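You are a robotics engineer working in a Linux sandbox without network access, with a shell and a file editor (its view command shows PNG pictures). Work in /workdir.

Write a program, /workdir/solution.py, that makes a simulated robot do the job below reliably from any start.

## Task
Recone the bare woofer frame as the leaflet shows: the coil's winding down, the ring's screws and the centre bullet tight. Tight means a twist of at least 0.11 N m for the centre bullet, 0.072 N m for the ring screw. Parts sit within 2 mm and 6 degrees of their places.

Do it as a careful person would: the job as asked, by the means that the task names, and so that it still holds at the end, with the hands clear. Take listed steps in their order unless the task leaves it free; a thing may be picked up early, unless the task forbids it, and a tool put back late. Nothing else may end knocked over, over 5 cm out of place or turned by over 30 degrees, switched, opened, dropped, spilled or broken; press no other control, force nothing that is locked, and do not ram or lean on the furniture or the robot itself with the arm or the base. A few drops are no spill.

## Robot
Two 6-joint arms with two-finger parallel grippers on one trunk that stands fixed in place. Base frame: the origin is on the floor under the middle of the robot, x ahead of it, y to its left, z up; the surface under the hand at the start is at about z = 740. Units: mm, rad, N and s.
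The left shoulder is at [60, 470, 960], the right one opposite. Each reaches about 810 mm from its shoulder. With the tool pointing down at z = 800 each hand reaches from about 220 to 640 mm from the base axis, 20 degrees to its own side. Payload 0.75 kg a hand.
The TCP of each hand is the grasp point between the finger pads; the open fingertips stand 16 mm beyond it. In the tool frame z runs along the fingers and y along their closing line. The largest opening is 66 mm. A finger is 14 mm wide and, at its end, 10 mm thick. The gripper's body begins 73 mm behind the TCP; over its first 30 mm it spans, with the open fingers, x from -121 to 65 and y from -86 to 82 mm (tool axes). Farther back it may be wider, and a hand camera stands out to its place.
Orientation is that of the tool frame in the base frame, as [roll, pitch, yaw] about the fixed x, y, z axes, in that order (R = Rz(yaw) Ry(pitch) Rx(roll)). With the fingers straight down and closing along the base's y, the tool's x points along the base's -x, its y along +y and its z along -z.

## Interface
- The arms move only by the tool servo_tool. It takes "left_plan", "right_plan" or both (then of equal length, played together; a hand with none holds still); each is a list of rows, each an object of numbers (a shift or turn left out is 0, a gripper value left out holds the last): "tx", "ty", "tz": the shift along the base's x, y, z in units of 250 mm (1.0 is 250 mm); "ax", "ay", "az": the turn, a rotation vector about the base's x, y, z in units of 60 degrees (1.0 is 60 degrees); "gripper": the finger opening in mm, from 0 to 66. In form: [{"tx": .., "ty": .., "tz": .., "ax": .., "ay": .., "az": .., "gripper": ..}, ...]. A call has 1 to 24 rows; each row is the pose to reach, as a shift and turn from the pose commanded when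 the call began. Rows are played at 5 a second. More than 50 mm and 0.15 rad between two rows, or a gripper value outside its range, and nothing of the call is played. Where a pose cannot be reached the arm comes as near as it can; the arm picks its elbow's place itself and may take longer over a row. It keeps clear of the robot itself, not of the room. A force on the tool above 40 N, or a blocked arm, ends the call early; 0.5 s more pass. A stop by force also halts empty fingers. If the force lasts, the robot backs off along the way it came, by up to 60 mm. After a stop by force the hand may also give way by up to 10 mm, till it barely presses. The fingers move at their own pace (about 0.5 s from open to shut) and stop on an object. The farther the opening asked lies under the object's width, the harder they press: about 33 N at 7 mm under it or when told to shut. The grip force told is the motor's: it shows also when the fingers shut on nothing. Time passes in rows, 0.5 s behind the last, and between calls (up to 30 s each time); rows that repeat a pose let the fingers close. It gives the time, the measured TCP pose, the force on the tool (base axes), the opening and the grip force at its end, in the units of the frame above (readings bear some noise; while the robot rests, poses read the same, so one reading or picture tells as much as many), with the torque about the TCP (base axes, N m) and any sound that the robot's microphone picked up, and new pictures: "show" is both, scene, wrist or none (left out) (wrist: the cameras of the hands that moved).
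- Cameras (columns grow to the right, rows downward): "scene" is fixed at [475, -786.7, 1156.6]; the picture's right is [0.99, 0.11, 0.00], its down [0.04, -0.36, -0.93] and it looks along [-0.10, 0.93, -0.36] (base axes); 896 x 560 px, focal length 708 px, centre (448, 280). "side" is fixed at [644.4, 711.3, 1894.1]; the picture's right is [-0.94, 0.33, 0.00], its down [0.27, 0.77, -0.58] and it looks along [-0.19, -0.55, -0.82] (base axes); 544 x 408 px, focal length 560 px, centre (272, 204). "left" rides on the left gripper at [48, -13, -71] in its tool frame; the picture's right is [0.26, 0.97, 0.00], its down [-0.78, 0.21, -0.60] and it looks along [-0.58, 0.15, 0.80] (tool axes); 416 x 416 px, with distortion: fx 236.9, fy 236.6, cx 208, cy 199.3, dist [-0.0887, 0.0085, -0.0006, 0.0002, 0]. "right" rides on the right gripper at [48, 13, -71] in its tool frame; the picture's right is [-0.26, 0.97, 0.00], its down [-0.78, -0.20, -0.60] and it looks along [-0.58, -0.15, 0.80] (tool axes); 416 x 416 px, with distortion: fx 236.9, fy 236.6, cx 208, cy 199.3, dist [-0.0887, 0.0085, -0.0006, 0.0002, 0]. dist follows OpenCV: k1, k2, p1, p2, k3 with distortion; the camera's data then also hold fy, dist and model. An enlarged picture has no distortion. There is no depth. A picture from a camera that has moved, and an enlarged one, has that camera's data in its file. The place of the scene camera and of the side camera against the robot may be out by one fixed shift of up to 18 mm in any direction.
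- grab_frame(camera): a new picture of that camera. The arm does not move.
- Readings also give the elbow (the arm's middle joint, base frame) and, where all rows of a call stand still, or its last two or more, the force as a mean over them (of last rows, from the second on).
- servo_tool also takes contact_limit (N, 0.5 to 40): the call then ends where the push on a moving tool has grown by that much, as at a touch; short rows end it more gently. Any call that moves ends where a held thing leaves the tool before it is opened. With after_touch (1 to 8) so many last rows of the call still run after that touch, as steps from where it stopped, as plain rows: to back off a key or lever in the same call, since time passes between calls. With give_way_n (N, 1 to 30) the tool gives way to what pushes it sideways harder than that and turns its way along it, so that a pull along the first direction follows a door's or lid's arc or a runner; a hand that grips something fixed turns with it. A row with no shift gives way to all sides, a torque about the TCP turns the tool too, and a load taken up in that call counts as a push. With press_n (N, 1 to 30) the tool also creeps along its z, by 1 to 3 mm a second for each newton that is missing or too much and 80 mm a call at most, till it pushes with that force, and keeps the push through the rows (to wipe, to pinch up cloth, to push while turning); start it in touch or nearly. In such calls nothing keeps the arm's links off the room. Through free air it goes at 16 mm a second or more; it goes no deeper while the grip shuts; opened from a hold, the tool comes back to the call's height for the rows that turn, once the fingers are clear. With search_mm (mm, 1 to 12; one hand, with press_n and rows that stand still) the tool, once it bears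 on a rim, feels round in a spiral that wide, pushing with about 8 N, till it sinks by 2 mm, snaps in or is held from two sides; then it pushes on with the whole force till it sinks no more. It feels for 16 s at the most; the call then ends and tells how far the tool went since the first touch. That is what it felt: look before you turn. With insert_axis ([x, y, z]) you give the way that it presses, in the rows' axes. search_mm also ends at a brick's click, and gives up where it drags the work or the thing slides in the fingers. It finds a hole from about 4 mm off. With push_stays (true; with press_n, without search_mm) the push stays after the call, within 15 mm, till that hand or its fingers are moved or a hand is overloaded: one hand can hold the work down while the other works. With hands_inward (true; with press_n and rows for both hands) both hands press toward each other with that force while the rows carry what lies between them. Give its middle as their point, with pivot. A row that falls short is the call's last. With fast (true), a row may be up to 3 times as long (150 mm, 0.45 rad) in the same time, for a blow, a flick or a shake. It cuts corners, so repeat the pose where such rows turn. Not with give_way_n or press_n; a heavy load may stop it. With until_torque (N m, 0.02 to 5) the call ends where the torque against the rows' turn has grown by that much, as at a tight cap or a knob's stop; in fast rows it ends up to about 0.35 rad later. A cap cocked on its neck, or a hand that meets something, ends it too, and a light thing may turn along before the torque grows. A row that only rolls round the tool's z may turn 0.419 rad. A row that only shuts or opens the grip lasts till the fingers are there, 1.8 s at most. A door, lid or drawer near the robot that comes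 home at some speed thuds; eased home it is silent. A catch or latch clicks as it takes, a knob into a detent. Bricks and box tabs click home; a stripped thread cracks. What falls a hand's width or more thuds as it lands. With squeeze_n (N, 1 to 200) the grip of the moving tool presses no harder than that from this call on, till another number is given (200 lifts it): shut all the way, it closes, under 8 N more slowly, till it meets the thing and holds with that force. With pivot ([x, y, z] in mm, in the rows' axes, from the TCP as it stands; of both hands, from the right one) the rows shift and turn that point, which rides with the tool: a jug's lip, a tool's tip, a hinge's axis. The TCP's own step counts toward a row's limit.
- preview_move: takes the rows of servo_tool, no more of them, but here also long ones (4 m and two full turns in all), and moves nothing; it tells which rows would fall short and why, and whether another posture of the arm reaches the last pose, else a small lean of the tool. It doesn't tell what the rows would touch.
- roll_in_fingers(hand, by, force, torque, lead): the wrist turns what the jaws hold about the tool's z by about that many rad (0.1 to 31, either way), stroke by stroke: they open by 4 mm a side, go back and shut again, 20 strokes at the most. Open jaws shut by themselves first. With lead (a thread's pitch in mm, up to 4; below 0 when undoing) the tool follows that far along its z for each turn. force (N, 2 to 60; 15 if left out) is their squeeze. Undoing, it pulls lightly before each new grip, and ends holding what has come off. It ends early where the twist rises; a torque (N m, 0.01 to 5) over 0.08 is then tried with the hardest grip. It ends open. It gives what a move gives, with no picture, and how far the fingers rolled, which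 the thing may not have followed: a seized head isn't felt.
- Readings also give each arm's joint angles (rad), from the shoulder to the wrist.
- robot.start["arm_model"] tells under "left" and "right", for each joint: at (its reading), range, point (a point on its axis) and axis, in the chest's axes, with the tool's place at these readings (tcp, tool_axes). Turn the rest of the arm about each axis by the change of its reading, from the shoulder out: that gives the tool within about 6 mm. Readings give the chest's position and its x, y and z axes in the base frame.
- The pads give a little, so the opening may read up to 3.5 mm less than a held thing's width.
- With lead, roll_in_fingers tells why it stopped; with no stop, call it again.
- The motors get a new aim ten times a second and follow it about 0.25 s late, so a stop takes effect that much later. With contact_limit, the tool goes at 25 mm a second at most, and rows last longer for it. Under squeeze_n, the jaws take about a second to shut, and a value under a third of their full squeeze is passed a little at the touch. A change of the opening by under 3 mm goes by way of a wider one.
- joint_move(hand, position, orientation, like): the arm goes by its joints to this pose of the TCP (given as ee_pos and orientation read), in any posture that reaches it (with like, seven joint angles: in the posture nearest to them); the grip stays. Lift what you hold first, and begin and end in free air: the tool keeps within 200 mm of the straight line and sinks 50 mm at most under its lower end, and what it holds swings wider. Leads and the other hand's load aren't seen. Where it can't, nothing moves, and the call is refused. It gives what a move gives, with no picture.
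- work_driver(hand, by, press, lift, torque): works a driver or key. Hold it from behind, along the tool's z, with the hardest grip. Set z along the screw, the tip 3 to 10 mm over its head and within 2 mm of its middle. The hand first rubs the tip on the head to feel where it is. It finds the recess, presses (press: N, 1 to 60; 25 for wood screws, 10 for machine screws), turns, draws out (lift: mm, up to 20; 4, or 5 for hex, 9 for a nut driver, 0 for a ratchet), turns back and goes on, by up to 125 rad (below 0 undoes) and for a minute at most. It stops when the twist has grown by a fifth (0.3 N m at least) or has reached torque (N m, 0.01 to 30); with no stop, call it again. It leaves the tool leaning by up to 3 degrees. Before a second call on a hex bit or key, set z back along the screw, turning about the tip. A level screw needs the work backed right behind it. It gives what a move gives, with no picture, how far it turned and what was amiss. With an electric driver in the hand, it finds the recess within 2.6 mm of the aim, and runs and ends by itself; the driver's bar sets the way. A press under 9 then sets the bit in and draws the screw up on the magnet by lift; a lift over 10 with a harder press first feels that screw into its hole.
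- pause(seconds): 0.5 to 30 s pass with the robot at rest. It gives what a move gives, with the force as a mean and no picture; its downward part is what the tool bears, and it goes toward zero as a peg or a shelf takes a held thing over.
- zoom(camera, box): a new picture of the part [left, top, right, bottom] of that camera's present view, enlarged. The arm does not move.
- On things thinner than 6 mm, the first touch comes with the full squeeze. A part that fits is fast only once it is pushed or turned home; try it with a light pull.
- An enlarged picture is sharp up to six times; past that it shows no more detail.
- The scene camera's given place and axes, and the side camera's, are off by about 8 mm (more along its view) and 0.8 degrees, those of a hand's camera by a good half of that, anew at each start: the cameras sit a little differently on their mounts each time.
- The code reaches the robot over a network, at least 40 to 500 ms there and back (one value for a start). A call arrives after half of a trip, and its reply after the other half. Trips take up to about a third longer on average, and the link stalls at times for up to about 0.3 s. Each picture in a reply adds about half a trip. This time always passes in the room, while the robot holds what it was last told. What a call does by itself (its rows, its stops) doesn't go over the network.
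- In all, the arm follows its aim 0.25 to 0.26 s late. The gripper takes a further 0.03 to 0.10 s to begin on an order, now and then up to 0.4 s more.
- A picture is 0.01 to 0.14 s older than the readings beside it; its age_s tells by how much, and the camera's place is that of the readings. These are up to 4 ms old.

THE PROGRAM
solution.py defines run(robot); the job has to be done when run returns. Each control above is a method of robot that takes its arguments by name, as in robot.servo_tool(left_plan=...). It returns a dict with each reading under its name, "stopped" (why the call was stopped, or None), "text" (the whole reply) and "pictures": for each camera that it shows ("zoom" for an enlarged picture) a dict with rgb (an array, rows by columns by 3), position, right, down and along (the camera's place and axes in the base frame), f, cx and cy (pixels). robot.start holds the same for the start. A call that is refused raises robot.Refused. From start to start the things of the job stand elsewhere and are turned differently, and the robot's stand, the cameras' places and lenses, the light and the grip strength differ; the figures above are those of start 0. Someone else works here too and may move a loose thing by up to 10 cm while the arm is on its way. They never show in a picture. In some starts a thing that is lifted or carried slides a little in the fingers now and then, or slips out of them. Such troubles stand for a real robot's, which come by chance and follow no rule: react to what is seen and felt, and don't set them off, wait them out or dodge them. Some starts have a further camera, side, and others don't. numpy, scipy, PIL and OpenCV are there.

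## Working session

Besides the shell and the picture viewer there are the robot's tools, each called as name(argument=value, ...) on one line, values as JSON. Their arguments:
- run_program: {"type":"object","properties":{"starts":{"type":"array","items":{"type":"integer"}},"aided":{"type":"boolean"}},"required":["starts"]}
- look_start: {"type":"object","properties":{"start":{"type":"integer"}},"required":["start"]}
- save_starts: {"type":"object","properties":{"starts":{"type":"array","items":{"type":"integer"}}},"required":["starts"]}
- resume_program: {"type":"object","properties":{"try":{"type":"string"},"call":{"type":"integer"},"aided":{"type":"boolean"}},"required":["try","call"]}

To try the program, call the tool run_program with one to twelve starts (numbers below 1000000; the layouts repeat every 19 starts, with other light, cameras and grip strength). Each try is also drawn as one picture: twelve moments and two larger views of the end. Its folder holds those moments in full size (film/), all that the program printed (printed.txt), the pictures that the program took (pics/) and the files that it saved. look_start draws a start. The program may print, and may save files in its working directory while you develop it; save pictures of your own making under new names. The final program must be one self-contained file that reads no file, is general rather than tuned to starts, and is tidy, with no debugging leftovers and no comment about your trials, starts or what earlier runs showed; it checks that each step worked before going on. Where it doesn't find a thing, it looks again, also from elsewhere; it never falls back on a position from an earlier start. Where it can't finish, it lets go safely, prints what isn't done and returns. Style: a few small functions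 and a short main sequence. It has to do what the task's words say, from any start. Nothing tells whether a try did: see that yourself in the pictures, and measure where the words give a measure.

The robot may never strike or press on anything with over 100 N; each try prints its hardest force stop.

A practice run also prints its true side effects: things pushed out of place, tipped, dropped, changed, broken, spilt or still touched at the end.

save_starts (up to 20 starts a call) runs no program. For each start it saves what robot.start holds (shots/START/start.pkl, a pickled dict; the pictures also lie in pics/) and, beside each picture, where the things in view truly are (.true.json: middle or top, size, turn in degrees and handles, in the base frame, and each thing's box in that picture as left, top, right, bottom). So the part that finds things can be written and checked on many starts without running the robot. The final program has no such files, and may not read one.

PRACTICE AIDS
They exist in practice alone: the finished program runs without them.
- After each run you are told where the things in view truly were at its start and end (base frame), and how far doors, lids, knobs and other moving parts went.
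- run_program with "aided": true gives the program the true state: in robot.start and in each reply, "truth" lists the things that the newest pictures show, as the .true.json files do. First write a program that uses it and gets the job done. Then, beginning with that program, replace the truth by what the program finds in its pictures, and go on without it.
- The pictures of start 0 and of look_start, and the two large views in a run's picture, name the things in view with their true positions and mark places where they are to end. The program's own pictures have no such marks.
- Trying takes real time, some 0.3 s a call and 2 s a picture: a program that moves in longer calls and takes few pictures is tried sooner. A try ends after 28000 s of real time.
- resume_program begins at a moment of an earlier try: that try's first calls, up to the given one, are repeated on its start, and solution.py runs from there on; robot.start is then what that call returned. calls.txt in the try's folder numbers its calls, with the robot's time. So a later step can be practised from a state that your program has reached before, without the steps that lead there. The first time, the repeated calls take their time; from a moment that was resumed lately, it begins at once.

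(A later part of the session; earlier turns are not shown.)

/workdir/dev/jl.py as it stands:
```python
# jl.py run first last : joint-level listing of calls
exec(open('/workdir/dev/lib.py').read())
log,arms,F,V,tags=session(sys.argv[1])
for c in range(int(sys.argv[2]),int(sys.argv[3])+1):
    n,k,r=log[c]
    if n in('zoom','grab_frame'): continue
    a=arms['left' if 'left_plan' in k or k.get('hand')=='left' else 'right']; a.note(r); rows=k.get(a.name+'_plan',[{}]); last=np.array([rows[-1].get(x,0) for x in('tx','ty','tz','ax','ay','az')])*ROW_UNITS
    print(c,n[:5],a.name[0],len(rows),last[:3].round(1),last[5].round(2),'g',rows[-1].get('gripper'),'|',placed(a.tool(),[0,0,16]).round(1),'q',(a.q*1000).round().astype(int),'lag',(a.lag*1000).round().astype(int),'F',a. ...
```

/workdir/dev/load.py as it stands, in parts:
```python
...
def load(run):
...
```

```bash
cd /workdir; ls runs/021_start1 runs/022_start1 runs/023_start1; cat dev/e14.py dev/e15.py; cat runs/021_start1/printed.txt | cut -c1-220 | tail -60
```

```text
runs/021_start1:
cal.pkl
calls.txt
film.png
log.pkl
out.txt
printed.txt
solution.py
tags.pkl

runs/022_start1:
cal.pkl
calls.txt
film.png
log.pkl
out.txt
printed.txt
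solution.py
tags.pkl

runs/023_start1:
cal.pkl
calls.txt
film.png
log.pkl
out.txt
printed.txt
solution.py
tags.pkl
def twist(a): return float(np.array(a.reply[a.name+'_moment'])@forward(a.q)[:3,2])
def roll(a,angle,pace=.4,**k):
    n=int(abs(angle)/pace)+1; st=np.r_[0,0,0,a.aim*angle]
    return a.play([st*(i+1)/n for i in range(n)],**k)
def run(robot):
    R,arms,F=resumed(robot,'021_start1'); L,Rr=arms; a=L
    try:
        def state():
            T=truth_now(R); return str([(s[0],s[1]) for s in T['ring screw'] if s[0][2]>790]+[T['bare woofer frame'][0][:2]])
        hole=np.array([319,130.5,813]); T0=pose(hole+16*UP,hand_down(heading(hole-a.shoulder)+.3))
        for sq,x,z in ((0,0,8),(200,0,1.5),(200,0,0),(200,3.3,0),(200,6,0),(200,-2,0),(10,3.3,0),(200,3.3,1.5)):
            T=T0@pose([-x,0,0]); a.grip(18); a.move(shifted(T,16*UP),pace=15); a.take_aim(); a.glide(shifted(T,z*UP),.7,9)
            if sq: a.grip(0,squeeze_n=sq); a.grip(0)
            D=[];M=[]; piv=[float(v) for v in forward(a.q)[:3,0]*x]
            roll(a,.4,.2,pivot=piv)
            for i in range(3):
                for s in(-1,1):
                    piv=[float(v) for v in forward(a.q)[:3,0]*x]
                    if s<0 and sq: a.grip(14)
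                    q0=a.q[5]; r=roll(a,s*.4,.2,pivot=piv); D.append(round((s*.4-a.q[5]+q0)*1000,1)); M.append(round(twist(a),2))
                    if s<0 and sq: a.grip(0); a.grip(0)
            say('RES',sq,x,z,D,M,r['left_finger_force'],a.opening,a.tool()[:3,3]-T0[:3,3],state())
    finally: finish(R)
def station(arm,y):
    cam=pose([280,y,1150],about_y(-0.08)@np.array([[0,-1,0],[-1,0,0],[0,0,-1.]]))
    return cam@inv(arm.eye())
def tag(t,at=None,arm=None): TAGS.append((t,len(arm.robot.log)-1,at))
def park(arm,room,frame):
    target=frame.at[:3,3]+60*UP
    s=np.array([60,target[1]-arm.side*max(430,400+arm.side*target[1]),-330]); slope=np.arctan2(norm(s[:2]),-s[2])
    travel(arm,room,aimed(arm,target,hand_down(heading(s),slope-0.68),norm(s)))
def run(robot):
    R=Rec(robot); arms=[Arm(R,'left'),Arm(R,'right')]; L,Rr=arms
    try:
        blind=Room(); room=Room(); frame=true_room(room,R.start['truth'])
        if room.leaflet==([0],[900]): room.leaflet=([0,1],[600,600])
        for arm,y in((L,330),(Rr,-110),(Rr,-330),(L,110)):
            arm.follow(arm.arc(station(arm,y)))
            for box in([0,0,232,232],[184,0,416,232]): View(arm,box); tag('station',None,arm)
        for arm in arms: park(arm,blind,frame)
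        for rm,n,dist,nm in((blind,7,(250,420),'high'),(room,9,(125,210),'low')):
            for arm in arms:
                P=viewpoints(arm,rm,frame.at[:3,3]+65*UP,n,dist); say(arm.name,nm,len(P))
                for i,t in enumerate(P):
                    travel(arm,rm,t); v,at,q=sight(arm,arms,frame); tag(f'{nm} frame {q:.2f}',at,arm); say(round(q,2),gap(frame.at,at)[:3])
                    if i in(1,4): look(arm,placed(arm.tool(),[3,0,14]),50,blank=False); tag('tips',None,arm)
                park(arm,rm,frame); v,at,q=sight(arm,arms,frame); tag(f'rest frame {q:.2f}',at,arm); say('rest',round(q,2),gap(frame.at,at)[:3])
            adjust(arms,frame)
        say(truth_now(R))
    finally:
        pickle.dump(([a.error for a in arms],frame.at),open('cal.pkl','wb')); finish(R)
```

```bash
cd /workdir; python3 dev/jl.py 026_start1 255 290 | cut -c1-230; python3 dev/jl.py 026_start5 234 262 | cut -c1-230
```

```text
255 servo l 11 [0. 0. 0.] -3.6 g 0.0 | [317.8 141.9 816.2] q [-897  433 1765  -10  952 1811] lag [ 4  9 -7 -2  1  0] F [-8  6  1] M [-0.03 -0.11 -0.01] 7.5 
256 servo l 11 [0. 0. 0.] 3.6 g 18.6 | [320.  144.9 816.2] q [ -903   440  1753    23   973 -1801] lag [ 1 11 -7 -2  1  0] F [-7  8  1] M [-0.01 -0.11 -0.03] 18.4 
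258 servo l 2 [0. 0. 0.] 0.0 g 0.0 | [320.3 144.5 816.3] q [ -902   440  1753    22   971 -1811] lag [ 2 14 -5 -3  5  0] F [-7  8  2] M [-0.23 -0.28 -0.07] 7.6 
259 servo l 11 [0. 0. 0.] -3.6 g 0.0 | [317.7 142.2 815.6] q [-894  436 1762  -17  955 1812] lag [ 4 19 -5 -2  5  0] F [-9  8  3] M [-0.25 -0.3  -0.06] 7.6 
260 servo l 12 [0. 0. 0.] 3.6 g 18.6 | [320.2 144.5 816.5] q [ -903   441  1751    24   975 -1802] lag [  0  15 -10  -2   5   0] F [-9 12  1] M [-0.29 -0.31 -0.08] 18.4 
262 servo l 2 [0. 0. 0.] 0.0 g 0.0 | [320.4 144.5 816.5] q [ -902   440  1751    23   974 -1810] lag [ 1 17  1 -3 -4  0] F [-3  3  5] M [ 0.3   0.1  -0.04] 7.5 
263 servo l 11 [0. 0. 0.] -3.6 g 0.0 | [318.3 142.2 815.5] q [-896  435 1764   -9  951 1802] lag [ 3 21  0 -1  5  0] F [-6  5  4] M [-0.23 -0.27  0.  ] 7.5 
264 servo l 11 [0. 0. 0.] 3.59 g 18.6 | [319.9 144.5 816.7] q [ -903   439  1752    23   975 -1794] lag [  2  11 -11  -2   5   0] F [-10  11   0] M [-0.27 -0.26 -0.06] 18.4 
266 servo l 2 [0. 0. 0.] 0.0 g 0.0 | [320.3 143.9 816.1] q [ -904   444  1747    24   976 -1804] lag [ 1 12 -1 -2  0  0] F [-3  3  3] M [ 0.03 -0.04 -0.06] 7.8 
267 servo l 11 [0. 0. 0.] -3.6 g 0.0 | [318.7 142.8 814.9] q [-890  434 1769  -19  944 1822] lag [ 1 11 -1  3  5  0] F [-4  3  2] M [-0.33 -0.16  0.07] 7.3 
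268 servo l 12 [0. 0. 0.] 3.61 g 18.6 | [320.3 144.6 816.4] q [ -902   441  1751    22   974 -1805] lag [  1  12 -11  -3   6   0] F [-10  12   0] M [-0.29 -0.33 -0.07] 18.1 
270 servo l 2 [0. 0. 0.] 0.0 g 0.0 | [320.5 144.2 816.5] q [ -902   441  1750    21   974 -1812] lag [ 0 13  1 -3 -5  0] F [-2  2  5] M [ 0.38  0.18 -0.04] 7.7 
271 servo l 11 [0. 0. 0.] -3.6 g 0.0 | [318.  142.5 814.8] q [-893  438 1762  -16  956 1808] lag [ 5 12 -2 -2  5  0] F [-7  3  2] M [-0.27 -0.26 -0.06] 7.7 
272 servo l 11 [0. 0. 0.] 3.6 g 18.6 | [319.6 144.1 815.7] q [ -904   440  1756    23   967 -1800] lag [ 3 13 -7 -2  5  0] F [-9  9  1] M [-0.26 -0.27 -0.07] 18.6 
274 servo l 2 [0. 0. 0.] 0.0 g 0.0 | [319.7 143.8 815.8] q [ -904   441  1752    22   970 -1809] lag [ 2 11 -9 -3  6  0] F [-9 10  0] M [-0.35 -0.36 -0.11] 8.1 
275 servo l 11 [0. 0. 0.] -3.6 g 0.0 | [317.6 143.  814.1] q [-893  436 1769  -16  947 1809] lag [ 1 10 -6  4  5  0] F [-7  7  1] M [-0.41 -0.15  0.08] 7.5 
276 servo l 11 [0. 0. 0.] 3.6 g 18.6 | [320.1 145.3 816.6] q [ -902   438  1754    23   974 -1806] lag [ -1  13 -10  -2   5   0] F [-9 12  1] M [-0.27 -0.3  -0.07] 18.4 
278 servo l 2 [0. 0. 0.] 0.0 g 0.0 | [320.3 144.9 816.1] q [ -902   442  1750    24   976 -1810] lag [ 1  9 -1 -2 -3  0] F [-2  2  3] M [ 0.2   0.06 -0.02] 7.6 
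279 servo l 11 [0. 0. 0.] -3.6 g 0.0 | [319.6 143.7 813.8] q [-890  439 1765  -12  949 1805] lag [  0  11 -11   2   7   0] F [-10  12   0] M [-0.44 -0.32  0.08] 7.3 
280 servo l 11 [0. 0. 0.] 3.59 g 18.6 | [320.1 145.4 815.7] q [ -902   438  1759    23   965 -1791] lag [ -2  14 -10   3   6   0] F [-9 12  1] M [-0.42 -0.24  0.08] 18.1 
282 servo l 2 [0. 0. 0.] 0.0 g 0.0 | [320.9 144.3 816.9] q [ -902   439  1752    23   971 -1802] lag [ 2  9 -5 -2  0  0] F [-6  5  2] M [ 0.07 -0.03 -0.04] 0.0 
283 servo l 11 [0. 0. 0.] -3.6 g 0.0 | [319.3 140.5 816.7] q [-893  434 1761  -17  948 1817] lag [ 2 15  3  2  3  0] F [-3  2  4] M [-0.22 -0.1   0.06] 0.0 
284 servo l 12 [0. 0. 0.] 3.61 g 18.6 | [320.4 144.7 817. ] q [ -902   439  1751    23   976 -1795] lag [  0  15 -10  -2   6   0] F [-10  12   1] M [-0.32 -0.29 -0.07] 19.1 
286 servo l 2 [0. 0. 0.] 0.0 g 0.0 | [321.2 144.  817.1] q [ -902   441  1748    24   976 -1806] lag [ 0 12  0 -3 -6  0] F [-2  3  4] M [ 0.41  0.18 -0.03] 0.0 
287 servo l 11 [0. 0. 0.] -3.6 g 0.0 | [319.3 140.  816.9] q [-892  435 1758  -22  951 1820] lag [ 3  9  9 -3  1  0] F [ 2 -5  4] M [-0.01 -0.13 -0.06] 0.0 
288 servo l 12 [0. 0. 0.] 3.61 g 18.6 | [319.9 144.1 816.4] q [ -904   440  1752    25   972 -1809] lag [ 2 16 -9 -3  6  0] F [-10  11   1] M [-0.28 -0.34 -0.08] 18.9 
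290 servo l 2 [0. 0. 0.] 0.0 g 0.0 | [320.7 143.6 816.9] q [ -903   440  1749    23   972 -1817] lag [ 1 14 -2 -3 -3  0] F [-4  5  4] M [ 0.26  0.1  -0.08] 0.0 
234 servo r 11 [0. 0. 0.] -3.6 g 0.0 | [325.2  14.9 811.8] q [1084  856  998  -47 1328  -46] lag [ 0  0 -3 -2  3  0] F [-3 -5 -1] M [ 0.24 -0.03 -0.03] 7.6 STOP
235 servo r 7 [0. 0. 0.] 1.74 g 18.6 | [324.   15.9 817.6] q [ 1077   869   953   -22  1379 -1802] lag [ 1 20 -4  3  4  0] F [-10 -19   1] M [ 0.24 -0.26  0.06] 18.9 
237 servo r 2 [0. 0. 0.] 0.0 g 0.0 | [324.3  16.1 817.7] q [ 1076   871   949   -18  1382 -1811] lag [-3 16 -1  2  2  0] F [ -7 -10   2] M [ 0.07 -0.16 -0.02] 8.0 
238 servo r 11 [0. 0. 0.] -3.59 g 0.0 | [326.5  14.6 817.2] q [1091  873  947  -72 1385 1801] lag [ 0 16 -7  3  5  0] F [-11 -21   0] M [ 0.32 -0.29  0.08] 7.9 
239 servo r 11 [0. 0. 0.] 3.58 g 18.6 | [323.9  16.3 817.8] q [ 1078   873   945   -23  1386 -1796] lag [-1 16 -5  2  2  0] F [-10 -17   1] M [ 0.14 -0.14  0.03] 18.8 
241 servo r 2 [0. 0. 0.] 0.0 g 0.0 | [324.1  16.3 817.7] q [ 1077   875   941   -21  1389 -1800] lag [-1 15 -2  3  0  0] F [ -7 -11   2] M [-0.02 -0.12 -0.03] 7.3 
242 servo r 11 [0. 0. 0.] -3.59 g 0.0 | [326.4  15.1 816.8] q [1092  874  946  -71 1383 1813] lag [ 0 15 -7  0  6  0] F [-11 -21   0] M [ 0.44 -0.2   0.03] 7.4 
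243 servo r 12 [0. 0. 0.] 3.59 g 18.6 | [324.6  16.3 817.9] q [ 1076   874   942   -20  1387 -1796] lag [ 2 14 -8  2  5  0] F [-11 -22   0] M [ 0.29 -0.23  0.01] 18.1 
245 servo r 2 [0. 0. 0.] 0.0 g 0.0 | [324.6  16.4 818.1] q [ 1076   876   938   -20  1392 -1803] lag [-1 18  2  3 -2  0] F [-4 -6  4] M [-0.22 -0.02  0.  ] 7.6 
246 servo r 11 [0. 0. 0.] -3.59 g 0.0 | [326.4  15.2 816.6] q [1092  875  945  -71 1383 1814] lag [ 1 19 -5 -3  5  0] F [-10 -20   1] M [ 0.41 -0.06  0.  ] 7.5 
247 servo r 12 [0. 0. 0.] 3.6 g 18.6 | [324.2  16.3 818. ] q [ 1077   875   941   -21  1390 -1805] lag [ 2 14 -7  0  4  0] F [-10 -20   0] M [ 0.27 -0.15 -0.01] 18.5 
249 servo r 2 [0. 0. 0.] 0.0 g 0.0 | [324.4  16.4 818.1] q [ 1076   874   942   -19  1388 -1807] lag [-2 18  0  2  4  0] F [ -7 -11   2] M [ 0.26 -0.24 -0.03] 8.1 
250 servo r 11 [0. 0. 0.] -3.59 g 0.0 | [326.1  15.2 816.1] q [1092  876  944  -71 1385 1813] lag [ 2 15 -7 -3  6  0] F [-10 -21   0] M [ 0.44 -0.08  0.03] 8.1 
251 servo r 12 [0. 0. 0.] 3.6 g 18.6 | [324.5  15.9 818. ] q [ 1077   873   944   -24  1388 -1799] lag [ 1 18 -7  0  5  0] F [-11 -22   0] M [ 0.34 -0.18 -0.06] 19.0 
253 servo r 2 [0. 0. 0.] 0.0 g 0.0 | [325.   16.6 818.8] q [ 1076   873   942   -22  1387 -1804] lag [-1 18  4  2 -1  0] F [-2 -3  4] M [-0.08 -0.04  0.  ] 0.1 
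254 servo r 11 [0. 0. 0.] -3.59 g 0.0 | [326.3  15.  818.4] q [1093  872  945  -74 1387 1809] lag [ 1 18 -6 -3  4  0] F [-11 -22   0] M [ 0.35 -0.05 -0.02] 0.1 
255 servo r 11 [0. 0. 0.] 3.59 g 18.6 | [324.9  15.9 817.4] q [ 1075   874   945   -20  1385 -1798] lag [-1 15 -2  3  1  0] F [ -7 -12   2] M [ 0.01 -0.13 -0.01] 19.0 
257 servo r 2 [0. 0. 0.] 0.0 g 0.0 | [325.1  15.6 817.4] q [ 1076   874   944   -23  1387 -1805] lag [ 0 22 -1 -3  4  0] F [ -8 -15   2] M [ 0.3  -0.04  0.  ] 7.4 
258 servo r 11 [0. 0. 0.] -3.59 g 0.0 | [325.9  15.  815.2] q [1093  874  951  -72 1378 1810] lag [-2 14 -6  1  7  0] F [-11 -19   0] M [ 0.45 -0.25  0.08] 7.3 
259 servo r 11 [0. 0. 0.] 3.59 g 18.6 | [324.   16.1 818.1] q [ 1077   870   950   -20  1382 -1799] lag [-2 12 -3  3  1  0] F [ -7 -11   1] M [ 0.04 -0.15 -0.01] 18.6 
261 servo r 2 [0. 0. 0.] 0.0 g 0.0 | [324.5  16.1 818.2] q [ 1075   871   948   -18  1383 -1804] lag [-2 14 -2  3  3  0] F [ -7 -11   1] M [ 0.14 -0.22  0.01] 0.1 
262 servo r 11 [0. 0. 0.] -3.59 g 0.0 | [325.9  14.9 817.8] q [1093  874  943  -73 1389 1817] lag [ 0 17 -5  0  1  0] F [ -9 -18   1] M [ 0.08 -0.05  0.04] 0.1 
```

```bash
cd /workdir; for r in 028_start5 028_start6 028_start8 028_start7 028_start4; do echo == $r; python3 dev/st.py $r | grep -v ' c ' | head -50; done; echo; python3 dev/st.py 028_start2 729 9999 | grep -v ' c ' | head -30; python3 dev/st.py 028_start10 445 9999 | grep -v ' c ' | head -50
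```

```text
== 028_start5
-- 531 right tilt 0 span 554
-- 565 right tilt 0 span 554
-- 599 right tilt 0 span 556
-- 637 right tilt 0 span 557
== 028_start6
-- 415 right tilt 1 span 573
415 J -0.0  r-7.8 t0.5 z822.7 tw-0.02 Fz3 o19.0 | 813 22 F 415 -112 -93
427 T 0.9 S r-2.6 t-1.6 z812.4 tw-0.04 Fz-2 o7.7 | 812 -30 F 414 -111 -95
429 J -0.9  r-2.4 t-2.1 z812.4 tw-0.02 Fz2 o18.7 | 812 -30 F 414 -111 -95
436 b -1.7  r-1.7 t3.4 z811.5 tw-0.03 Fz4 o18.8 | 812 -131 F 413 -110 -99
-- 466 right tilt 0 span 576
466 J 0.0  r-3.1 t-3.0 z830.7 tw-0.01 Fz3 o19.0 | 812 -127 F 416 -113 -94
472 T 2.3 S r-3.8 t0.3 z812.6 tw-0.07 Fz-3 o7.6 | 812 103 F 415 -112 -96
474 J -2.3  r-2.6 t-3.3 z812.4 tw-0.09 Fz2 o19.1 | 812 104 F 415 -112 -96
484 b -3.6  r-0.3 t1.0 z812.5 tw-0.03 Fz8 o19.5 | 812 -100 F 409 -106 -106
486 T 1.7 S r0.2 t-1.0 z812.5 tw-0.01 Fz-2 o8.0 | 811 161 F 410 -107 -105
488 J -1.7  r0.2 t1.0 z812.5 tw-0.03 Fz10 o19.0 | 811 162 F 410 -107 -105
498 b -3.6  r-1.1 t3.9 z812.5 tw-0.03 Fz5 o18.9 | 811 -40 F 411 -107 -104
500 T 2.3 S r1.5 t-2.4 z812.7 tw-0.04 Fz0 o8.0 | 811 -174 F 411 -108 -104
502 J -2.3  r1.4 t2.8 z812.5 tw-0.05 Fz7 o18.6 | 811 -174 F 411 -108 -104
512 b -3.6  r-0.7 t1.0 z812.5 tw0.02 Fz2 o18.8 | 810 -14 F 412 -109 -103
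514 T 2.2 S r0.1 t-1.4 z812.8 tw-0.03 Fz-2 o7.7 | 810 -141 F 412 -110 -102
516 J -2.2  r-1.3 t0.8 z812.5 tw-0.05 Fz0 o18.7 | 810 -140 F 413 -110 -102
526 b -3.6  r-0.1 t1.2 z812.3 tw-0.05 Fz6 o19.4 | 809 15 F 413 -111 -101
528 T 0.1 S r-2.1 t1.3 z812.6 tw-0.05 Fz3 o8.0 | 809 12 F 414 -111 -100
530 J -0.0  r-1.9 t1.3 z812.3 tw-0.12 Fz4 o19.1 | 809 12 F 414 -111 -100
-- 604 right tilt 0 span 530
604 J -0.0  r-1.3 t1.0 z832.4 tw0.02 Fz4 o18.9 | 813 -174 F 416 -108 -99
614 T 0.7 S r-0.7 t0.4 z812.9 tw0.01 Fz0 o7.7 | 813 145 F 416 -108 -99
616 J -0.7  r-2.6 t-0.7 z813.0 tw-0.11 Fz6 o18.9 | 812 144 F 416 -107 -99
622 b -1.1  r-2.9 t-3.7 z813.1 tw-0.13 Fz4 o18.6 | 812 74 F 416 -108 -100
624 T 1.4 S r-4.8 t-1.2 z812.9 tw-0.07 Fz-1 o8.0 | 812 -2 F 415 -107 -101
626 J -1.4  r-4.0 t-5.3 z813.0 tw-0.12 Fz4 o18.5 | 812 -2 F 415 -107 -101
636 b -3.5  r-4.3 t-6.8 z812.9 tw-0.09 Fz4 o18.8 | 812 151 F 412 -108 -103
638 T 3.2 S r-1.7 t6.3 z812.9 tw-0.06 Fz3 o7.7 | 811 -31 F 409 -110 -106
640 J -3.2  r-2.1 t-6.7 z812.8 tw-0.12 Fz6 o18.7 | 811 -30 F 409 -110 -106
650 b -3.5  r-2.5 t-7.3 z812.8 tw-0.11 Fz6 o18.6 | 811 127 F 404 -112 -110
652 T 0.4 S r-2.3 t-7.3 z812.8 tw-0.05 Fz-0 o7.8 | 811 106 F 400 -112 -113
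654 J -0.4  r-2.6 t-9.1 z812.8 tw-0.10 Fz4 o18.4 | 811 107 F 400 -112 -113
-- 722 right tilt 0 span 473
722 J 0.0  r-3.4 t-0.9 z829.6 tw0.01 Fz3 o18.1 | 813 36 F 397 -111 -115
732 T 2.6 S r-2.9 t1.3 z812.7 tw-0.12 Fz-2 o7.7 | 812 -111 F 397 -111 -115
734 J -2.6  r-2.3 t-2.2 z813.0 tw-0.06 Fz5 o18.6 | 812 -111 F 397 -111 -115
739 b -0.5  r-2.4 t-2.3 z813.0 tw-0.15 Fz6 o18.9 | 812 -144 F 398 -111 -115
741 T 0.9 S r-3.1 t-2.1 z812.8 tw-0.08 Fz-1 o8.0 | 812 163 F 398 -111 -115
743 J -0.9  r-2.5 t-1.3 z812.7 tw-0.05 Fz5 o18.9 | 812 164 F 398 -111 -115
749 b -1.1  r-1.6 t-5.1 z812.9 tw-0.14 Fz3 o18.8 | 812 95 F 398 -112 -115
751 T 3.6  r-1.1 t3.9 z812.7 tw0.20 Fz2 o8.1 | 811 -106 F 399 -113 -115
752 b -3.5  r-2.7 t-1.1 z812.8 tw-0.14 Fz5 o19.0 | 811 -106 F 399 -113 -115
754 T 2.2 S r-2.2 t-0.7 z812.7 tw-0.05 Fz-2 o7.7 | 811 127 F 399 -113 -116
756 J -2.2  r-1.3 t-2.4 z812.8 tw-0.14 Fz6 o18.5 | 811 127 F 399 -113 -116
766 b -3.5  r-1.5 t-3.5 z812.3 tw-0.03 Fz5 o19.0 | 811 -77 F 399 -113 -115
768 T 2.4 S r-3.0 t1.0 z812.9 tw-0.07 Fz-2 o8.0 | 810 145 F 400 -113 -115
770 J -2.4  r-1.9 t-1.1 z812.8 tw-0.04 Fz5 o18.6 | 810 146 F 400 -113 -115
780 b -3.5  r-2.3 t-2.1 z812.9 tw-0.05 Fz5 o18.9 | 810 -57 F 400 -113 -115
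== 028_start8
-- 533 right tilt 0 span 494
533 J 0.0  r-1.3 t-0.4 z832.3 tw-0.03 Fz4 o18.9 | 813 -92 F 368 -79 85
540 T 0.9 S r-1.1 t-1.3 z812.6 tw-0.08 Fz1 o8.2 | 812 -143 F 368 -79 86
542 J -0.9  r-0.8 t-3.6 z812.5 tw-0.13 Fz3 o19.2 | 812 -142 F 368 -79 86
547 b -0.5  r-1.6 t-3.0 z812.3 tw-0.04 Fz5 o19.0 | 812 -173 F 369 -79 87
549 T 0.2 S r-1.4 t-2.9 z812.5 tw-0.04 Fz1 o8.0 | 812 177 F 369 -79 86
551 J -0.2  r-1.6 t-3.3 z812.4 tw-0.14 Fz4 o19.4 | 812 178 F 369 -79 86
-- 617 right tilt 0 span 521
617 J -0.0  r-1.9 t1.0 z828.4 tw-0.01 Fz4 o18.4 | 813 41 F 370 -78 84
625 T 0.8 S r0.1 t0.2 z812.6 tw-0.04 Fz0 o7.8 | 813 -4 F 370 -78 84
627 J -0.8  r0.1 t-2.6 z812.5 tw-0.04 Fz4 o19.1 | 813 -4 F 370 -78 84
637 b -3.6  r0.8 t-3.1 z812.4 tw-0.14 Fz6 o18.9 | 812 157 F 368 -78 84
639 T 1.2 S r-2.1 t-1.8 z812.6 tw-0.03 Fz-0 o8.0 | 812 86 F 367 -78 81
641 J -1.2  r-1.6 t-4.9 z812.7 tw-0.02 Fz6 o19.1 | 812 86 F 367 -78 81
651 b -3.6  r1.1 t-4.8 z812.3 tw-0.05 Fz8 o19.1 | 811 -115 F 366 -78 82
653 T 0.7 S r-2.5 t-5.2 z812.6 tw-0.04 Fz-1 o7.9 | 811 -156 F 364 -78 79
655 J -0.7  r-2.4 t-9.2 z812.6 tw-0.04 Fz5 o19.2 | 811 -156 F 363 -78 79
-- 720 right tilt 0 span 438
720 J 0.0  r-0.6 t-0.8 z831.8 tw-0.02 Fz4 o18.5 | 813 -76 F 361 -78 76
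729 T 3.3 S r-0.5 t-0.4 z812.7 tw-0.12 Fz3 o7.7 | 812 104 F 361 -78 77
731 J -3.3  r0.9 t-3.7 z812.5 tw-0.11 Fz3 o19.0 | 812 104 F 361 -78 76
738 b -1.7  r-1.7 t-5.7 z812.9 tw0.05 Fz3 o19.0 | 812 1 F 362 -77 75
740 T 2.4 S r-2.9 t1.1 z812.6 tw-0.11 Fz-0 o8.0 | 812 -139 F 361 -77 76
742 J -2.4  r-1.7 t-4.4 z812.5 tw-0.00 Fz4 o18.7 | 812 -139 F 361 -76 75
752 b -3.5  r-0.6 t-8.0 z812.5 tw-0.10 Fz5 o19.2 | 811 25 F 360 -76 75
754 T 1.1 S r-6.1 t-4.7 z812.8 tw-0.09 Fz-2 o7.8 | 811 -39 F 361 -74 73
756 J -1.1  r-3.6 t-9.5 z812.8 tw-0.04 Fz4 o19.3 | 811 -39 F 361 -74 73
-- 786 right tilt 0 span 435
786 J -0.0  r-2.0 t0.4 z831.2 tw-0.02 Fz7 o18.3 | 811 -36 F 356 -77 74
792 T 2.3 S r-0.9 t-0.7 z812.5 tw-0.09 Fz2 o8.0 | 811 -169 F 356 -77 75
794 J -2.3  r0.1 t-3.2 z812.6 tw0.01 Fz4 o19.0 | 811 -169 F 356 -77 74
804 b -3.6  r1.2 t-4.4 z812.7 tw-0.03 Fz6 o19.3 | 810 -11 F 356 -77 74
806 T 2.2 S r-3.0 t0.3 z812.5 tw-0.09 Fz3 o8.2 | 810 -132 F 356 -76 73
808 J -2.2  r-1.5 t-4.4 z812.5 tw-0.00 Fz1 o18.9 | 810 -132 F 356 -76 73
818 b -3.6  r0.4 t-4.0 z812.5 tw0.08 Fz2 o19.1 | 810 28 F 355 -76 75
820 T 1.3 S r-2.9 t-1.6 z812.4 tw-0.07 Fz2 o8.3 | 809 -50 F 356 -76 74
822 J -1.3  r-0.9 t-2.8 z812.8 tw-0.11 Fz3 o19.2 | 809 -50 F 356 -76 74
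832 b -3.6  r-0.3 t-3.7 z812.6 tw-0.01 Fz2 o18.9 | 809 114 F 355 -76 75
834 T 1.0 S r-2.2 t-2.2 z812.7 tw-0.03 Fz1 o8.1 | 809 56 F 355 -76 74
836 J -1.0  r-1.1 t-7.4 z812.7 tw0.00 Fz4 o19.7 | 809 56 F 355 -75 73
843 b -1.7  r-3.5 t-8.9 z812.6 tw0.03 Fz2 o18.7 | 809 -50 F 355 -74 72
845 T 1.0 S r-5.3 t-4.6 z812.5 tw-0.06 Fz1 o8.3 | 809 -106 F 354 -74 71
847 J -1.1  r-4.4 t-6.8 z812.9 tw-0.11 Fz2 o19.5 | 809 -106 F 354 -74 71
857 b -3.6  r1.4 t-4.4 z812.7 tw0.04 Fz4 o19.3 | 808 58 F 354 -76 75
859 T 1.6 S r-3.6 t-1.2 z812.6 tw-0.11 Fz1 o8.2 | 808 -39 F 355 -74 74
861 J -1.6  r-2.7 t-5.5 z812.7 tw-0.04 Fz4 o19.1 | 808 -39 F 355 -74 74
869 b -2.3  r-0.6 t-5.5 z812.6 tw-0.12 Fz2 o19.1 | 808 -120 F 354 -74 75
871 T 0.1 S r0.1 t-5.3 z812.5 tw-0.10 Fz-2 o8.1 | 808 -117 F 353 -74 75
873 J -0.1  r0.6 t-6.0 z812.5 tw0.00 Fz2 o19.2 | 808 -117 F 353 -75 75
== 028_start7
-- 664 left tilt 0 span 540
-- 703 left tilt 0 span 540
-- 738 left tilt 0 span 540
-- 776 left tilt 0 span 541
== 028_start4

-- 729 left tilt 1 span 542
-- 445 right tilt 0 span 399
```

```bash
cd /workdir; cut -c1-250 runs/023_start1/out.txt | grep -v '^ *c ' | tail -20; echo; cut -c1-250 runs/022_start1/out.txt | tail -30; echo; cut -c1-200 runs/021_start1/out.txt | tail -60
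```

```text
    grip 178 14 14.2 0.1
    grip 180 0 10.5 8.6
    grip 181 0 9.8 9.8
    grip 183 14 14.6 0.1
    grip 185 0 8.3 13.9
    grip 186 0 8.3 13.8
RES 10 3.3 0 [np.float64(-18.2), np.float64(20.4), np.float64(-27.5), np.float64(23.8), np.float64(-24.2), np.float64(25.5)] [0.18, -0.13, 0.17, -0.15, 0.04, -0.17] 14.6 8.4 [ 3.08 -2.58  0.27] [([319.0, 132.0, 808.0], 63.0), ([357.0, 77.0, 776.0], -
    grip 189 18 18.3 0.1
    grip 201 0 7.7 26.4
    grip 202 0 7.7 25.7
    grip 204 14 13.8 0.0
    grip 206 0 8.1 26.1
    grip 207 0 8.1 25.8
    grip 209 14 14.0 0.0
    grip 211 0 7.8 26.1
    grip 212 0 7.8 26.5
    grip 214 14 13.8 0.0
    grip 216 0 7.7 25.8
    grip 217 0 7.7 25.7
RES 200 3.3 1.5 [np.float64(-11.9), np.float64(28.9), np.float64(-16.0), np.float64(31.4), np.float64(-19.4), np.float64(22.4)] [-0.02, -0.17, -0.03, -0.31, -0.03, -0.17] 26.1 8.2 [ 1.97 -3.57  0.35] [([318.0, 131.0, 808.0], 63.0), ([357.0, 75.0, 776

RES 0 0.25 1.186 None 0.036 0.1 [-0.11  0.18  9.06]
RES [([318.0, 130.0, 808.0], 64.0), ([359.0, 76.0, 776.0], -98.0)]
    grip 21 18 17.8 0.0
      c 24 [-0.56  1.19  4.45] 0.8 [ 0.8 -1.3  6. ] 
      c 25 [-0.47  0.98  2.26] 0.9 [0.1 0.6 4.9] 
      c 26 [-0.66  1.27  1.07] 1.0 [-4.   4.5  4.3] 
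      c 27 [-1.3  -0.63  0.65] 0.6 [-2.6  2.2  5.6] 
      c 28 [-1.3  -0.53  0.45] 0.6 [-0.7 -1.   4.1] 
      c 29 [-0.3   0.45  0.15] 0.8 [ 0.  -0.4  5.2] 
    grip 30 0 7.9 17.3
    grip 31 0 7.9 17.6
RES 15 0.04 1.191 None 0.0 17.5 [ 0.1  -0.55  1.55]
RES [([318.0, 131.0, 808.0], 64.0), ([359.0, 76.0, 776.0], -98.0)]
    grip 34 18 17.8 0.0
      c 37 [-0.12  3.97  0.69] 1.9 [-1.8  3.6  4.5] 
      c 38 [-0.07  0.66  0.47] 1.0 [ 2.6 -2.6  4.9] 
    grip 39 0 7.3 26.3
    grip 40 0 7.3 26.4
    !! 41 ['stopped in row 6 (left hand): the torque grew by the amount asked; the commanded pose is now the measured one']
RES 200 0.04 0.706 stopped in row 6 (left hand): the torque grew by the amount asked; the commanded pose is now the measured one 0.127 25.4 [0.13 0.46 1.36]
    grip 42 18 18.6 0.0
      c 45 [-0.42  2.61  5.47] 1.4 [-0.1 -0.8  4.6] 
      c 46 [-0.85  0.88  1.07] 1.2 [ 1.8 -2.7  4.8] 
      c 47 [-0.75  0.68  0.77] 1.0 [-1.2  1.7  5.2] 
      c 48 [-0.79 -0.83  0.15] 0.6 [-0.9  0.4  3.6] 
      c 49 [-0.58 -0.44 -0.05] 0.6 [-0.6 -0.5  3.7] 
    grip 50 0 7.6 26.4
    grip 51 0 7.6 25.9
RES 200 0.07 1.194 None -0.04 26.6 [0.31 0.15 1.56]
RES [([319.0, 131.0, 808.0], 63.0), ([359.0, 77.0, 776.0], -98.0)]

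    grip 3 18 18.2 0.1
q5 -1.2338325321002512 [-0.97  1.65 50.03]
      c 9 [-0.77  0.53  9.82] 0.4 [0.  0.7 4.4] 
      c 10 [-0.97  1.    3.64] 0.7 [-3.3  3.3  5.6] 
      c 11 [-1.07  1.39  1.16] 1.0 [-4.9  6.6  3.9] 
      c 12 [-1.07  1.18 -0.14] 1.0 [-5.8  7.9  5. ] 
      c 13 [ 0.8  -1.34 -0.17] 0.3 [ 1.3 -3.4  4.6] 
      c 14 [ 0.7  -1.24 -0.47] 0.3 [ 0.3 -2.4  2.4] 
      c 15 [ 0.61 -0.94 -0.66] 0.4 [ 2.5 -4.3  3.1] 
      c 16 [-0.48  0.57 -0.85] 0.8 [-2.7  3.   1.9] 
      c 17 [-0.38  0.57 -0.84] 0.9 [-5.1  8.   2.2] 
      c 18 [-0.27  0.67 -0.84] 0.9 [ 3.1 -3.   4.2] 
      c 19 [-0.16  0.77 -0.94] 0.9 [ 2.2 -3.   4.7] 
      c 20 [-0.17  0.67 -0.95] 0.8 [-2.1  2.3  4. ] 
      c 21 [-0.07  0.57 -0.85] 0.8 [-5.4  7.5  3. ] 
clock: 680.7
left_ee_pos: [316.2, 131.0, 828.0]
left_orientation: [-3.138, -0.001, 1.035]
left_wrist_force: [-1.3, 2.0, 4.1]
left_mean force: [-1.58, 2.22, 3.37]
left_moment: [0.15, 0.03, 0.02]
left_gripper_width: 8.1
left_finger_force: 17.0
left_joint angles: [0.923, 0.447, 0.0, 1.754, -0.002, 0.942, -1.182]
left_elbow: [170.2, 322.0, 1206.5]
right_ee_pos: [217.5, -349.7, 1044.6]
right_orientation: [-3.086, 0.305, -1.619]
right_wrist_force: [-0.1, -0.2, 0.7]
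right_mean force: [-0.15, 0.1, -0.02]
right_moment: [0.0, 0.03, -0.01]
right_gripper_width: 66.0
right_finger_force: 0.0
right_joint angles: [0.401, -0.686, 0.0, 2.241, 0.251, 1.405, -1.133]
right_elbow: [-71.5, -526.6, 1229.1]
left joints allow a turn about the tool's z of: [1.745, -4.189]
chest position: [-0.1, -0.1, 959.9]
chest axes: [[1.0, 0.0, 0.0], [0.0, 1.0, 0.0], [0.0, 0.0, 1.0]]
stops so far: 1, the hardest at 40 N
0 end [0.62 1.06 0.55] dq5 2.4005 tw -0.020 F [-1.3  2.   4.1] open 8.1 17.0 p -0.010 | back [0.02 0.07 0.35] 0.06 [([317.0, 133.0, 812.0], 41.0), ([358.0, 79.0, 776.0], -98.0)]
1 end [0.83 0.36 0.54] dq5 2.3888 tw -0.009 F [ 2.8 -2.6  7.4] open 7.9 17.7 p -0.009 | back [ 0.41 -0.74  0.44] 0.13 [([317.0, 132.0, 811.0], -95.0), ([359.0, 78.0, 776.0], -98.0)]
2 end [0.82 0.16 0.24] dq5 2.3921 tw 0.051 F [ 2.9 -4.3  4.3] open 7.8 18.2 p 0.011 | back [ 0.12 -0.13  0.65] 0.11 [([318.0, 132.0, 811.0], 134.0), ([359.0, 78.0, 776.0], -98.0)]
3 end [1.32 0.26 0.54] dq5 2.3880 tw 0.072 F [ 2.4 -3.6  7.1] open 8.1 18.1 p 0.051 | back [0.32 0.36 0.24] 0.02 [([318.0, 132.0, 811.0], -3.0), ([359.0, 78.0, 776.0], -98.0)]
4 end [1.02 0.16 0.34] dq5 2.4015 tw 0.020 F [-1.2  2.   3.5] open 7.9 18.8 p 0.020 | back [-1.2  -1.62  0.74] -0.01 [([318.0, 132.0, 810.0], -137.0), ([359.0, 78.0, 776.0], -98.0)]
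5 end [1.22 0.36 0.54] dq5 2.3911 tw 0.051 F [ 3.  -3.5  7. ] open 7.9 17.2 p 0.031 | back [-0.09 -0.63  0.64] -0.009 [([318.0, 132.0, 810.0], 85.0), ([359.0, 78.0, 776.0], -98.0)]
6 end [1.52 0.45 0.34] dq5 2.3912 tw 0.030 F [ 2.1 -3.1  4.6] open 8.2 16.1 p 0.030 | back [ 0.61 -0.14  0.64] 0.0 [([318.0, 132.0, 810.0], -48.0), ([359.0, 78.0, 776.0], -98.0)]
7 end [ 1.22 -0.15  0.24] dq5 2.3929 tw -0.020 F [ 1.1 -3.   7.7] open 8.1 15.3 p -0.009 | back [ 0.32 -0.33  0.55] 0.08 [([318.0, 132.0, 810.0], 176.0), ([359.0, 78.0, 776.0], -98.0)]
8 end [1.22 0.16 0.45] dq5 2.3889 tw -0.051 F [-5.2  8.4  0.2] open 8.1 17.7 p -0.011 | back [ 0.91 -0.94  0.44] 0.07 [([318.0, 132.0, 809.0], 41.0), ([359.0, 78.0, 776.0], -98.0)]
9 end [ 1.11 -0.64  0.45] dq5 2.3994 tw 0.010 F [ 2.2 -2.1  5.7] open 8.2 18.3 p 0.040 | back [-0.6  -1.83  0.45] 0.071 [([318.0, 131.0, 809.0], -96.0), ([359.0, 77.0, 776.0], -98.0)]
10 end [ 1.32 -0.24  0.44] dq5 2.3844 tw -0.031 F [-4.3  6.5  2.9] open 8.1 15.0 p -0.041 | back [ 0.39 -1.94  0.44] -0.06 [([318.0, 131.0, 809.0], 134.0), ([359.0, 77.0, 776.0], -98.0)]
11 end [ 1.22 -0.24  0.44] dq5 2.3918 tw 0.001 F [ 1.9 -3.7  7.6] open 8.2 19.4 p 0.031 | back [-0.4  -1.63  0.44] 0.02 [([318.0, 131.0, 808.0], -3.0), ([359.0, 77.0, 776.0], -98.0)]
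12 end [ 1.42 -0.15  0.44] dq5 2.3929 tw 0.071 F [ 3.  -3.3  6. ] open 7.9 17.7 p 0.031 | back [1.02 0.06 0.44] 0.02 [([318.0, 131.0, 808.0], -138.0), ([359.0, 77.0, 776.0], -98.0)]
13 end [ 0.91 -0.44  0.44] dq5 2.3971 tw -0.000 F [-2.2  2.9  2.4] open 8.1 17.6 p 0.020 | back [-0.39 -1.33  0.55] 0.06 [([318.0, 131.0, 808.0], 93.0), ([359.0, 77.0, 776.0], -98.0)]
14 end [ 1.12 -0.44  0.34] dq5 2.3810 tw -0.081 F [-4.1  6.8  5.4] open 8.1 16.6 p -0.091 | back [-0.3  -1.83  0.25] -0.02 [([318.0, 131.0, 808.0], 88.0), ([359.0, 77.0, 776.0], -98.0)]
15 end [ 1.31 -0.54  0.44] dq5 2.3867 tw 0.010 F [-2.2  2.7  1.3] open 7.9 17.1 p -0.000 | back [-0.29 -1.93  0.35] 0.209 [([318.0, 131.0, 808.0], 84.0), ([359.0, 77.0, 776.0], -98.0)]
16 end [2.32 0.45 0.44] dq5 2.3850 tw -0.068 F [ 4.6 -2.1 12.3] open 7.6 26.2 p -0.048 | back [-0.59 -1.22  0.45] 0.11 [([318.0, 131.0, 808.0], 78.0), ([359.0, 77.0, 776.0], -98.0)]
17 end [2.02 0.05 0.74] dq5 2.3899 tw 0.009 F [-5.1  6.8  2.5] open 7.9 25.8 p -0.051 | back [-1.8  -2.92  0.35] 0.128 [([318.0, 131.0, 808.0], 74.0), ([359.0, 77.0, 776.0], -98.0)]
18 end [3.03 0.74 0.53] dq5 2.3830 tw 0.023 F [ 4.8 -2.7  7.2] open 7.8 26.3 p 0.023 | back [ 0.41 -1.04  0.24] 0.08 [([320.0, 130.0, 808.0], 72.0), ([361.0, 75.0, 776.0], -98.0)]
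19 end [3.63 0.73 0.33] dq5 2.3840 tw -0.069 F [1.6 1.  3.1] open 8.0 26.0 p 0.020 | back [-0.1  -2.13  0.34] -0.0 [([319.0, 131.0, 808.0], 70.0), ([360.0, 77.0, 776.0], -98.0)]
```

```bash
cd /workdir; grep RES runs/023_start1/out.txt | sed 's/np.float64//g' | cut -c1-260; grep -a RES runs/022_start1/out.txt | cut -c1-200; cat dev/e13.py; ls runs/026_start10 runs/028_start10; cat runs/028_start10/printed.txt | head; python3 - <<'E'
import pickle
log=pickle.load(open('/workdir/runs/026_start10/log.pkl','rb'))
for t in log[0][2]['truth']: print(t)
E
```

```text
RES 0 0 8 [(-16.5), (15.1), (-17.2), (17.8), (-14.5), (16.2)] [0.07, -0.08, 0.08, -0.03, 0.07, -0.03] 0.0 17.8 [-0.89  0.48  5.69] [([318.0, 130.0, 808.0], 64.0), ([359.0, 76.0, 776.0], -98.0)]
RES 200 0 1.5 [(-9.5), (13.2), (-11.0), (6.8), (-11.3), (11.0)] [0.05, -0.05, -0.01, -0.07, 0.02, -0.06] 25.9 7.4 [ 0.6  -0.85  1.16] [([319.0, 131.0, 808.0], 63.0), ([359.0, 76.0, 776.0], -98.0)]
RES 200 0 0 [(-21.2), (28.4), (-22.9), (32.0), (-20.8), (14.7)] [0.02, -0.23, 0.2, -0.3, -0.02, -0.14] 26.6 8.0 [0.3  0.14 0.34] [([319.0, 131.0, 808.0], 63.0), ([360.0, 76.0, 776.0], -98.0)]
RES 200 3.3 0 [(-25.1), (34.2), (-20.9), (25.7), (-27.9), (28.2)] [0.03, -0.23, -0.0, -0.19, 0.05, -0.17] 25.7 7.9 [ 1.47 -3.77  0.34] [([318.0, 130.0, 808.0], 63.0), ([360.0, 75.0, 776.0], -98.0)]
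RES 200 6 0 [(-21.7), (19.9), (-21.4), (18.3), (-27.0), (23.2)] [0.01, -0.15, 0.15, -0.09, 0.03, -0.11] 20.6 0.0 [ 8.44 -5.94  0.42] [([318.0, 132.0, 808.0], 64.0), ([357.0, 77.0, 776.0], -100.0)]
RES 200 -2 0 [(-18.7), (-2.4), (8.5), (0.1), (2.1), (0.1)] [-0.03, -0.08, 0.09, 0.01, 0.06, -0.05] 26.1 7.5 [ 2.15 -1.09  1.38] [([319.0, 133.0, 808.0], 63.0), ([357.0, 77.0, 776.0], -100.0)]
RES 10 3.3 0 [(-18.2), (20.4), (-27.5), (23.8), (-24.2), (25.5)] [0.18, -0.13, 0.17, -0.15, 0.04, -0.17] 14.6 8.4 [ 3.08 -2.58  0.27] [([319.0, 132.0, 808.0], 63.0), ([357.0, 77.0, 776.0], -100.0)]
RES 200 3.3 1.5 [(-11.9), (28.9), (-16.0), (31.4), (-19.4), (22.4)] [-0.02, -0.17, -0.03, -0.31, -0.03, -0.17] 26.1 8.2 [ 1.97 -3.57  0.35] [([318.0, 131.0, 808.0], 63.0), ([357.0, 75.0, 776.0], -100.0)]
RES 0 0.04 1.193 None 0.028 0.1 [ 0.98 -1.22 12.23]
RES 0 0.07 1.189 None 0.002 0.0 [ 0.08 -0.91 11.24]
RES 0 0.1 1.19 None 0.024 0.0 [ 0.08 -0.82 10.44]
RES 0 0.13 1.19 None 0.055 0.1 [-0.52 -0.71  9.95]
RES 0 0.16 1.174 None 0.015 0.0 [-0.01  0.08  9.65]
RES 0 0.2 1.18 None 0.026 0.1 [-0.02 -0.02  9.25]
RES 0 0.25 1.186 None 0.036 0.1 [-0.11  0.18  9.06]
RES [([318.0, 130.0, 808.0], 64.0), ([359.0, 76.0, 776.0], -98.0)]
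RES 15 0.04 1.191 None 0.0 17.5 [ 0.1  -0.55  1.55]
RES [([318.0, 131.0, 808.0], 64.0), ([359.0, 76.0, 776.0], -98.0)]
RES 200 0.04 0.706 stopped in row 6 (left hand): the torque grew by the amount asked; the commanded pose is now the measured one 0.127 25.4 [0.13 0.46 1.36]
RES 200 0.07 1.194 None -0.04 26.6 [0.31 0.15 1.56]
RES [([319.0, 131.0, 808.0], 63.0), ([359.0, 77.0, 776.0], -98.0)]
def twist(a): return float(np.array(a.reply[a.name+'_moment'])@forward(a.q)[:3,2])
def stroke(a,angle,opening,still=0,**k):
    n=int(abs(angle)/.4)+1; st=np.r_[0,0,0,a.aim*angle]
    return a.play([np.zeros(6)]*4+[st*(i+1)/n for i in range(n)]+[st]*still,gripper=opening,**k)
def run(robot):
    R,arms,F=resumed(robot,'018_start1'); L,Rr=arms; a=L
    try:
        def state():
            T=truth_now(R); return str([(s[0],s[1]) for s in T['ring screw'] if s[0][2]>790]+[T['bare woofer frame'][0][:2]])
        a.grip(18); a.move(shifted(a.tool(),50*UP),pace=12)
        hole=np.array([317.2,131.5,813]); S=2.4
        T=pose(hole+16*UP,hand_down(heading(hole-a.shoulder)+S/2)); a.follow(a.arc(shifted(T,50*UP))); a.take_aim(); say('q5',a.q[5],a.tool()[:3,3]-T[:3,3])
        a.move(shifted(T,18*UP),pace=15)
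        a.glide(shifted(T,1.5*UP),.6)
        for i in range(20):
            sq=15 if i<16 else 25 if i<18 else 200
            q0=a.q[5]; r=stroke(a,S,0,5,squeeze_n=sq); e=a.tool()[:3,3]-T[:3,3]; s=f'{i} end {e} dq5 {a.q[5]-q0:.4f} tw {twist(a):.3f} F {force(a)} open {a.opening} {r["left_finger_force"]}'
            if i==0: say(r['text'])
            a.note(R.pause(seconds=1.)); s+=f' p {twist(a):.3f}'
            stroke(a,-S,17,2); e=a.tool()[:3,3]-T[:3,3]; say(s,'| back',e,round(twist(a),3),state())
        snap(L,hole,20,'roll screw'); snap(Rr,hole,20,'roll screw')
    finally: finish(R)
runs/026_start10:
cal.pkl
calls.txt
film.png
log.pkl
out.txt
printed.txt
solution.py
tags.pkl

runs/028_start10:
cal.pkl
calls.txt
film.png
log.pkl
out.txt
printed.txt
solution.py
tags.pkl
Trying again: the fingers missed the screw.
Trying again: the fingers missed the screw.
Trying again: no arm can turn the screw.
Stopped: no arm can turn the screw. Not done: screw, bullet.
{'name': 'bare woofer frame', 'centre': [377.0, 22.0, 776.0], 'size': [149.0, 149.0, 72.0], 'yaw': -87.0, 'tilt': 0, 'foot_top_z': [740.0, 812.0]}
{'name': 'voice coil', 'centre': [316.0, 398.0, 760.0], 'size': [29.0, 29.0, 40.0], 'yaw': 11.0, 'tilt': 0, 'foot_top_z': [740.0, 780.0]}
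{'name': 'spider ring', 'centre': [335.0, 280.0, 754.0], 'size': [58.0, 58.0, 8.0], 'yaw': -90.0, 'tilt': 0, 'foot_top_z': [750.0, 758.0]}
{'name': 'paper cone', 'centre': [464.0, 281.0, 758.0], 'size': [123.0, 123.0, 28.0], 'yaw': -126.0, 'tilt': 14, 'foot_top_z': [724.0, 792.0]}
{'name': 'clamp ring', 'centre': [361.0, -159.0, 744.0], 'size': [150.0, 150.0, 8.0], 'yaw': -95.0, 'tilt': 0, 'foot_top_z': [740.0, 748.0]}
{'name': 'centre bullet', 'centre': [517.0, 156.0, 777.0], 'size': [23.0, 23.0, 74.0], 'yaw': 169.0, 'tilt': 0, 'foot_top_z': [740.0, 814.0]}
{'name': 'ring screw', 'centre': [455.0, 150.0, 749.0], 'size': [9.0, 9.0, 18.0], 'yaw': 104.0, 'tilt': 0, 'foot_top_z': [740.0, 758.0]}
{'name': 'ring screw', 'centre': [472.0, -127.0, 749.0], 'size': [9.0, 9.0, 18.0], 'yaw': 177.0, 'tilt': 0, 'foot_top_z': [740.0, 758.0]}
{'name': 'ring screw', 'centre': [421.0, -244.0, 749.0], 'size': [9.0, 9.0, 18.0], 'yaw': -151.0, 'tilt': 0, 'foot_top_z': [740.0, 758.0]}
{'name': 'ring screw', 'centre': [479.0, -69.0, 749.0], 'size': [9.0, 9.0, 18.0], 'yaw': -163.0, 'tilt': 0, 'foot_top_z': [740.0, 758.0]}
{'name': 'electric cross screwdriver', 'centre': [549.0, -198.0, 899.0], 'size': [42.0, 42.0, 134.0], 'yaw': -90.0, 'tilt': 0, 'foot_top_z': [832.0, 966.0]}
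{'name': 'way bar (green end pushed in: it drives in; red: o', 'centre': [544.0, -198.0, 848.0], 'moves': 'slides', 'axis': [-1.0, 0.0, -0.01], 'now': 5.0, 'shut_open': [-5.0, 5.0]}
{'name': 'cross screwdriver', 'centre': [550.0, -284.0, 841.0], 'size': [32.0, 28.0, 190.0], 'yaw': -90.0, 'tilt': 1, 'foot_top_z': [746.0, 936.0]}
{'name': 'electric cross screwdriver shaft', 'centre': [550.0, -198.0, 795.0], 'moves': 'turns', 'axis': [-0.01, 0.0, 1.0], 'pivot': [550.0, -198.0, 746.0], 'now': -0.0, 'shut_open': [0.0, 360.0]}
```

```bash
cd /workdir; for r in 026_start10 026_start6 026_start8; do echo == $r; python3 dev/st.py $r | head -48; done
```

```text
== 026_start10
== 026_start6
-- 245 right tilt 0 span 514
== 026_start8
-- 307 right tilt 0 span 509
```

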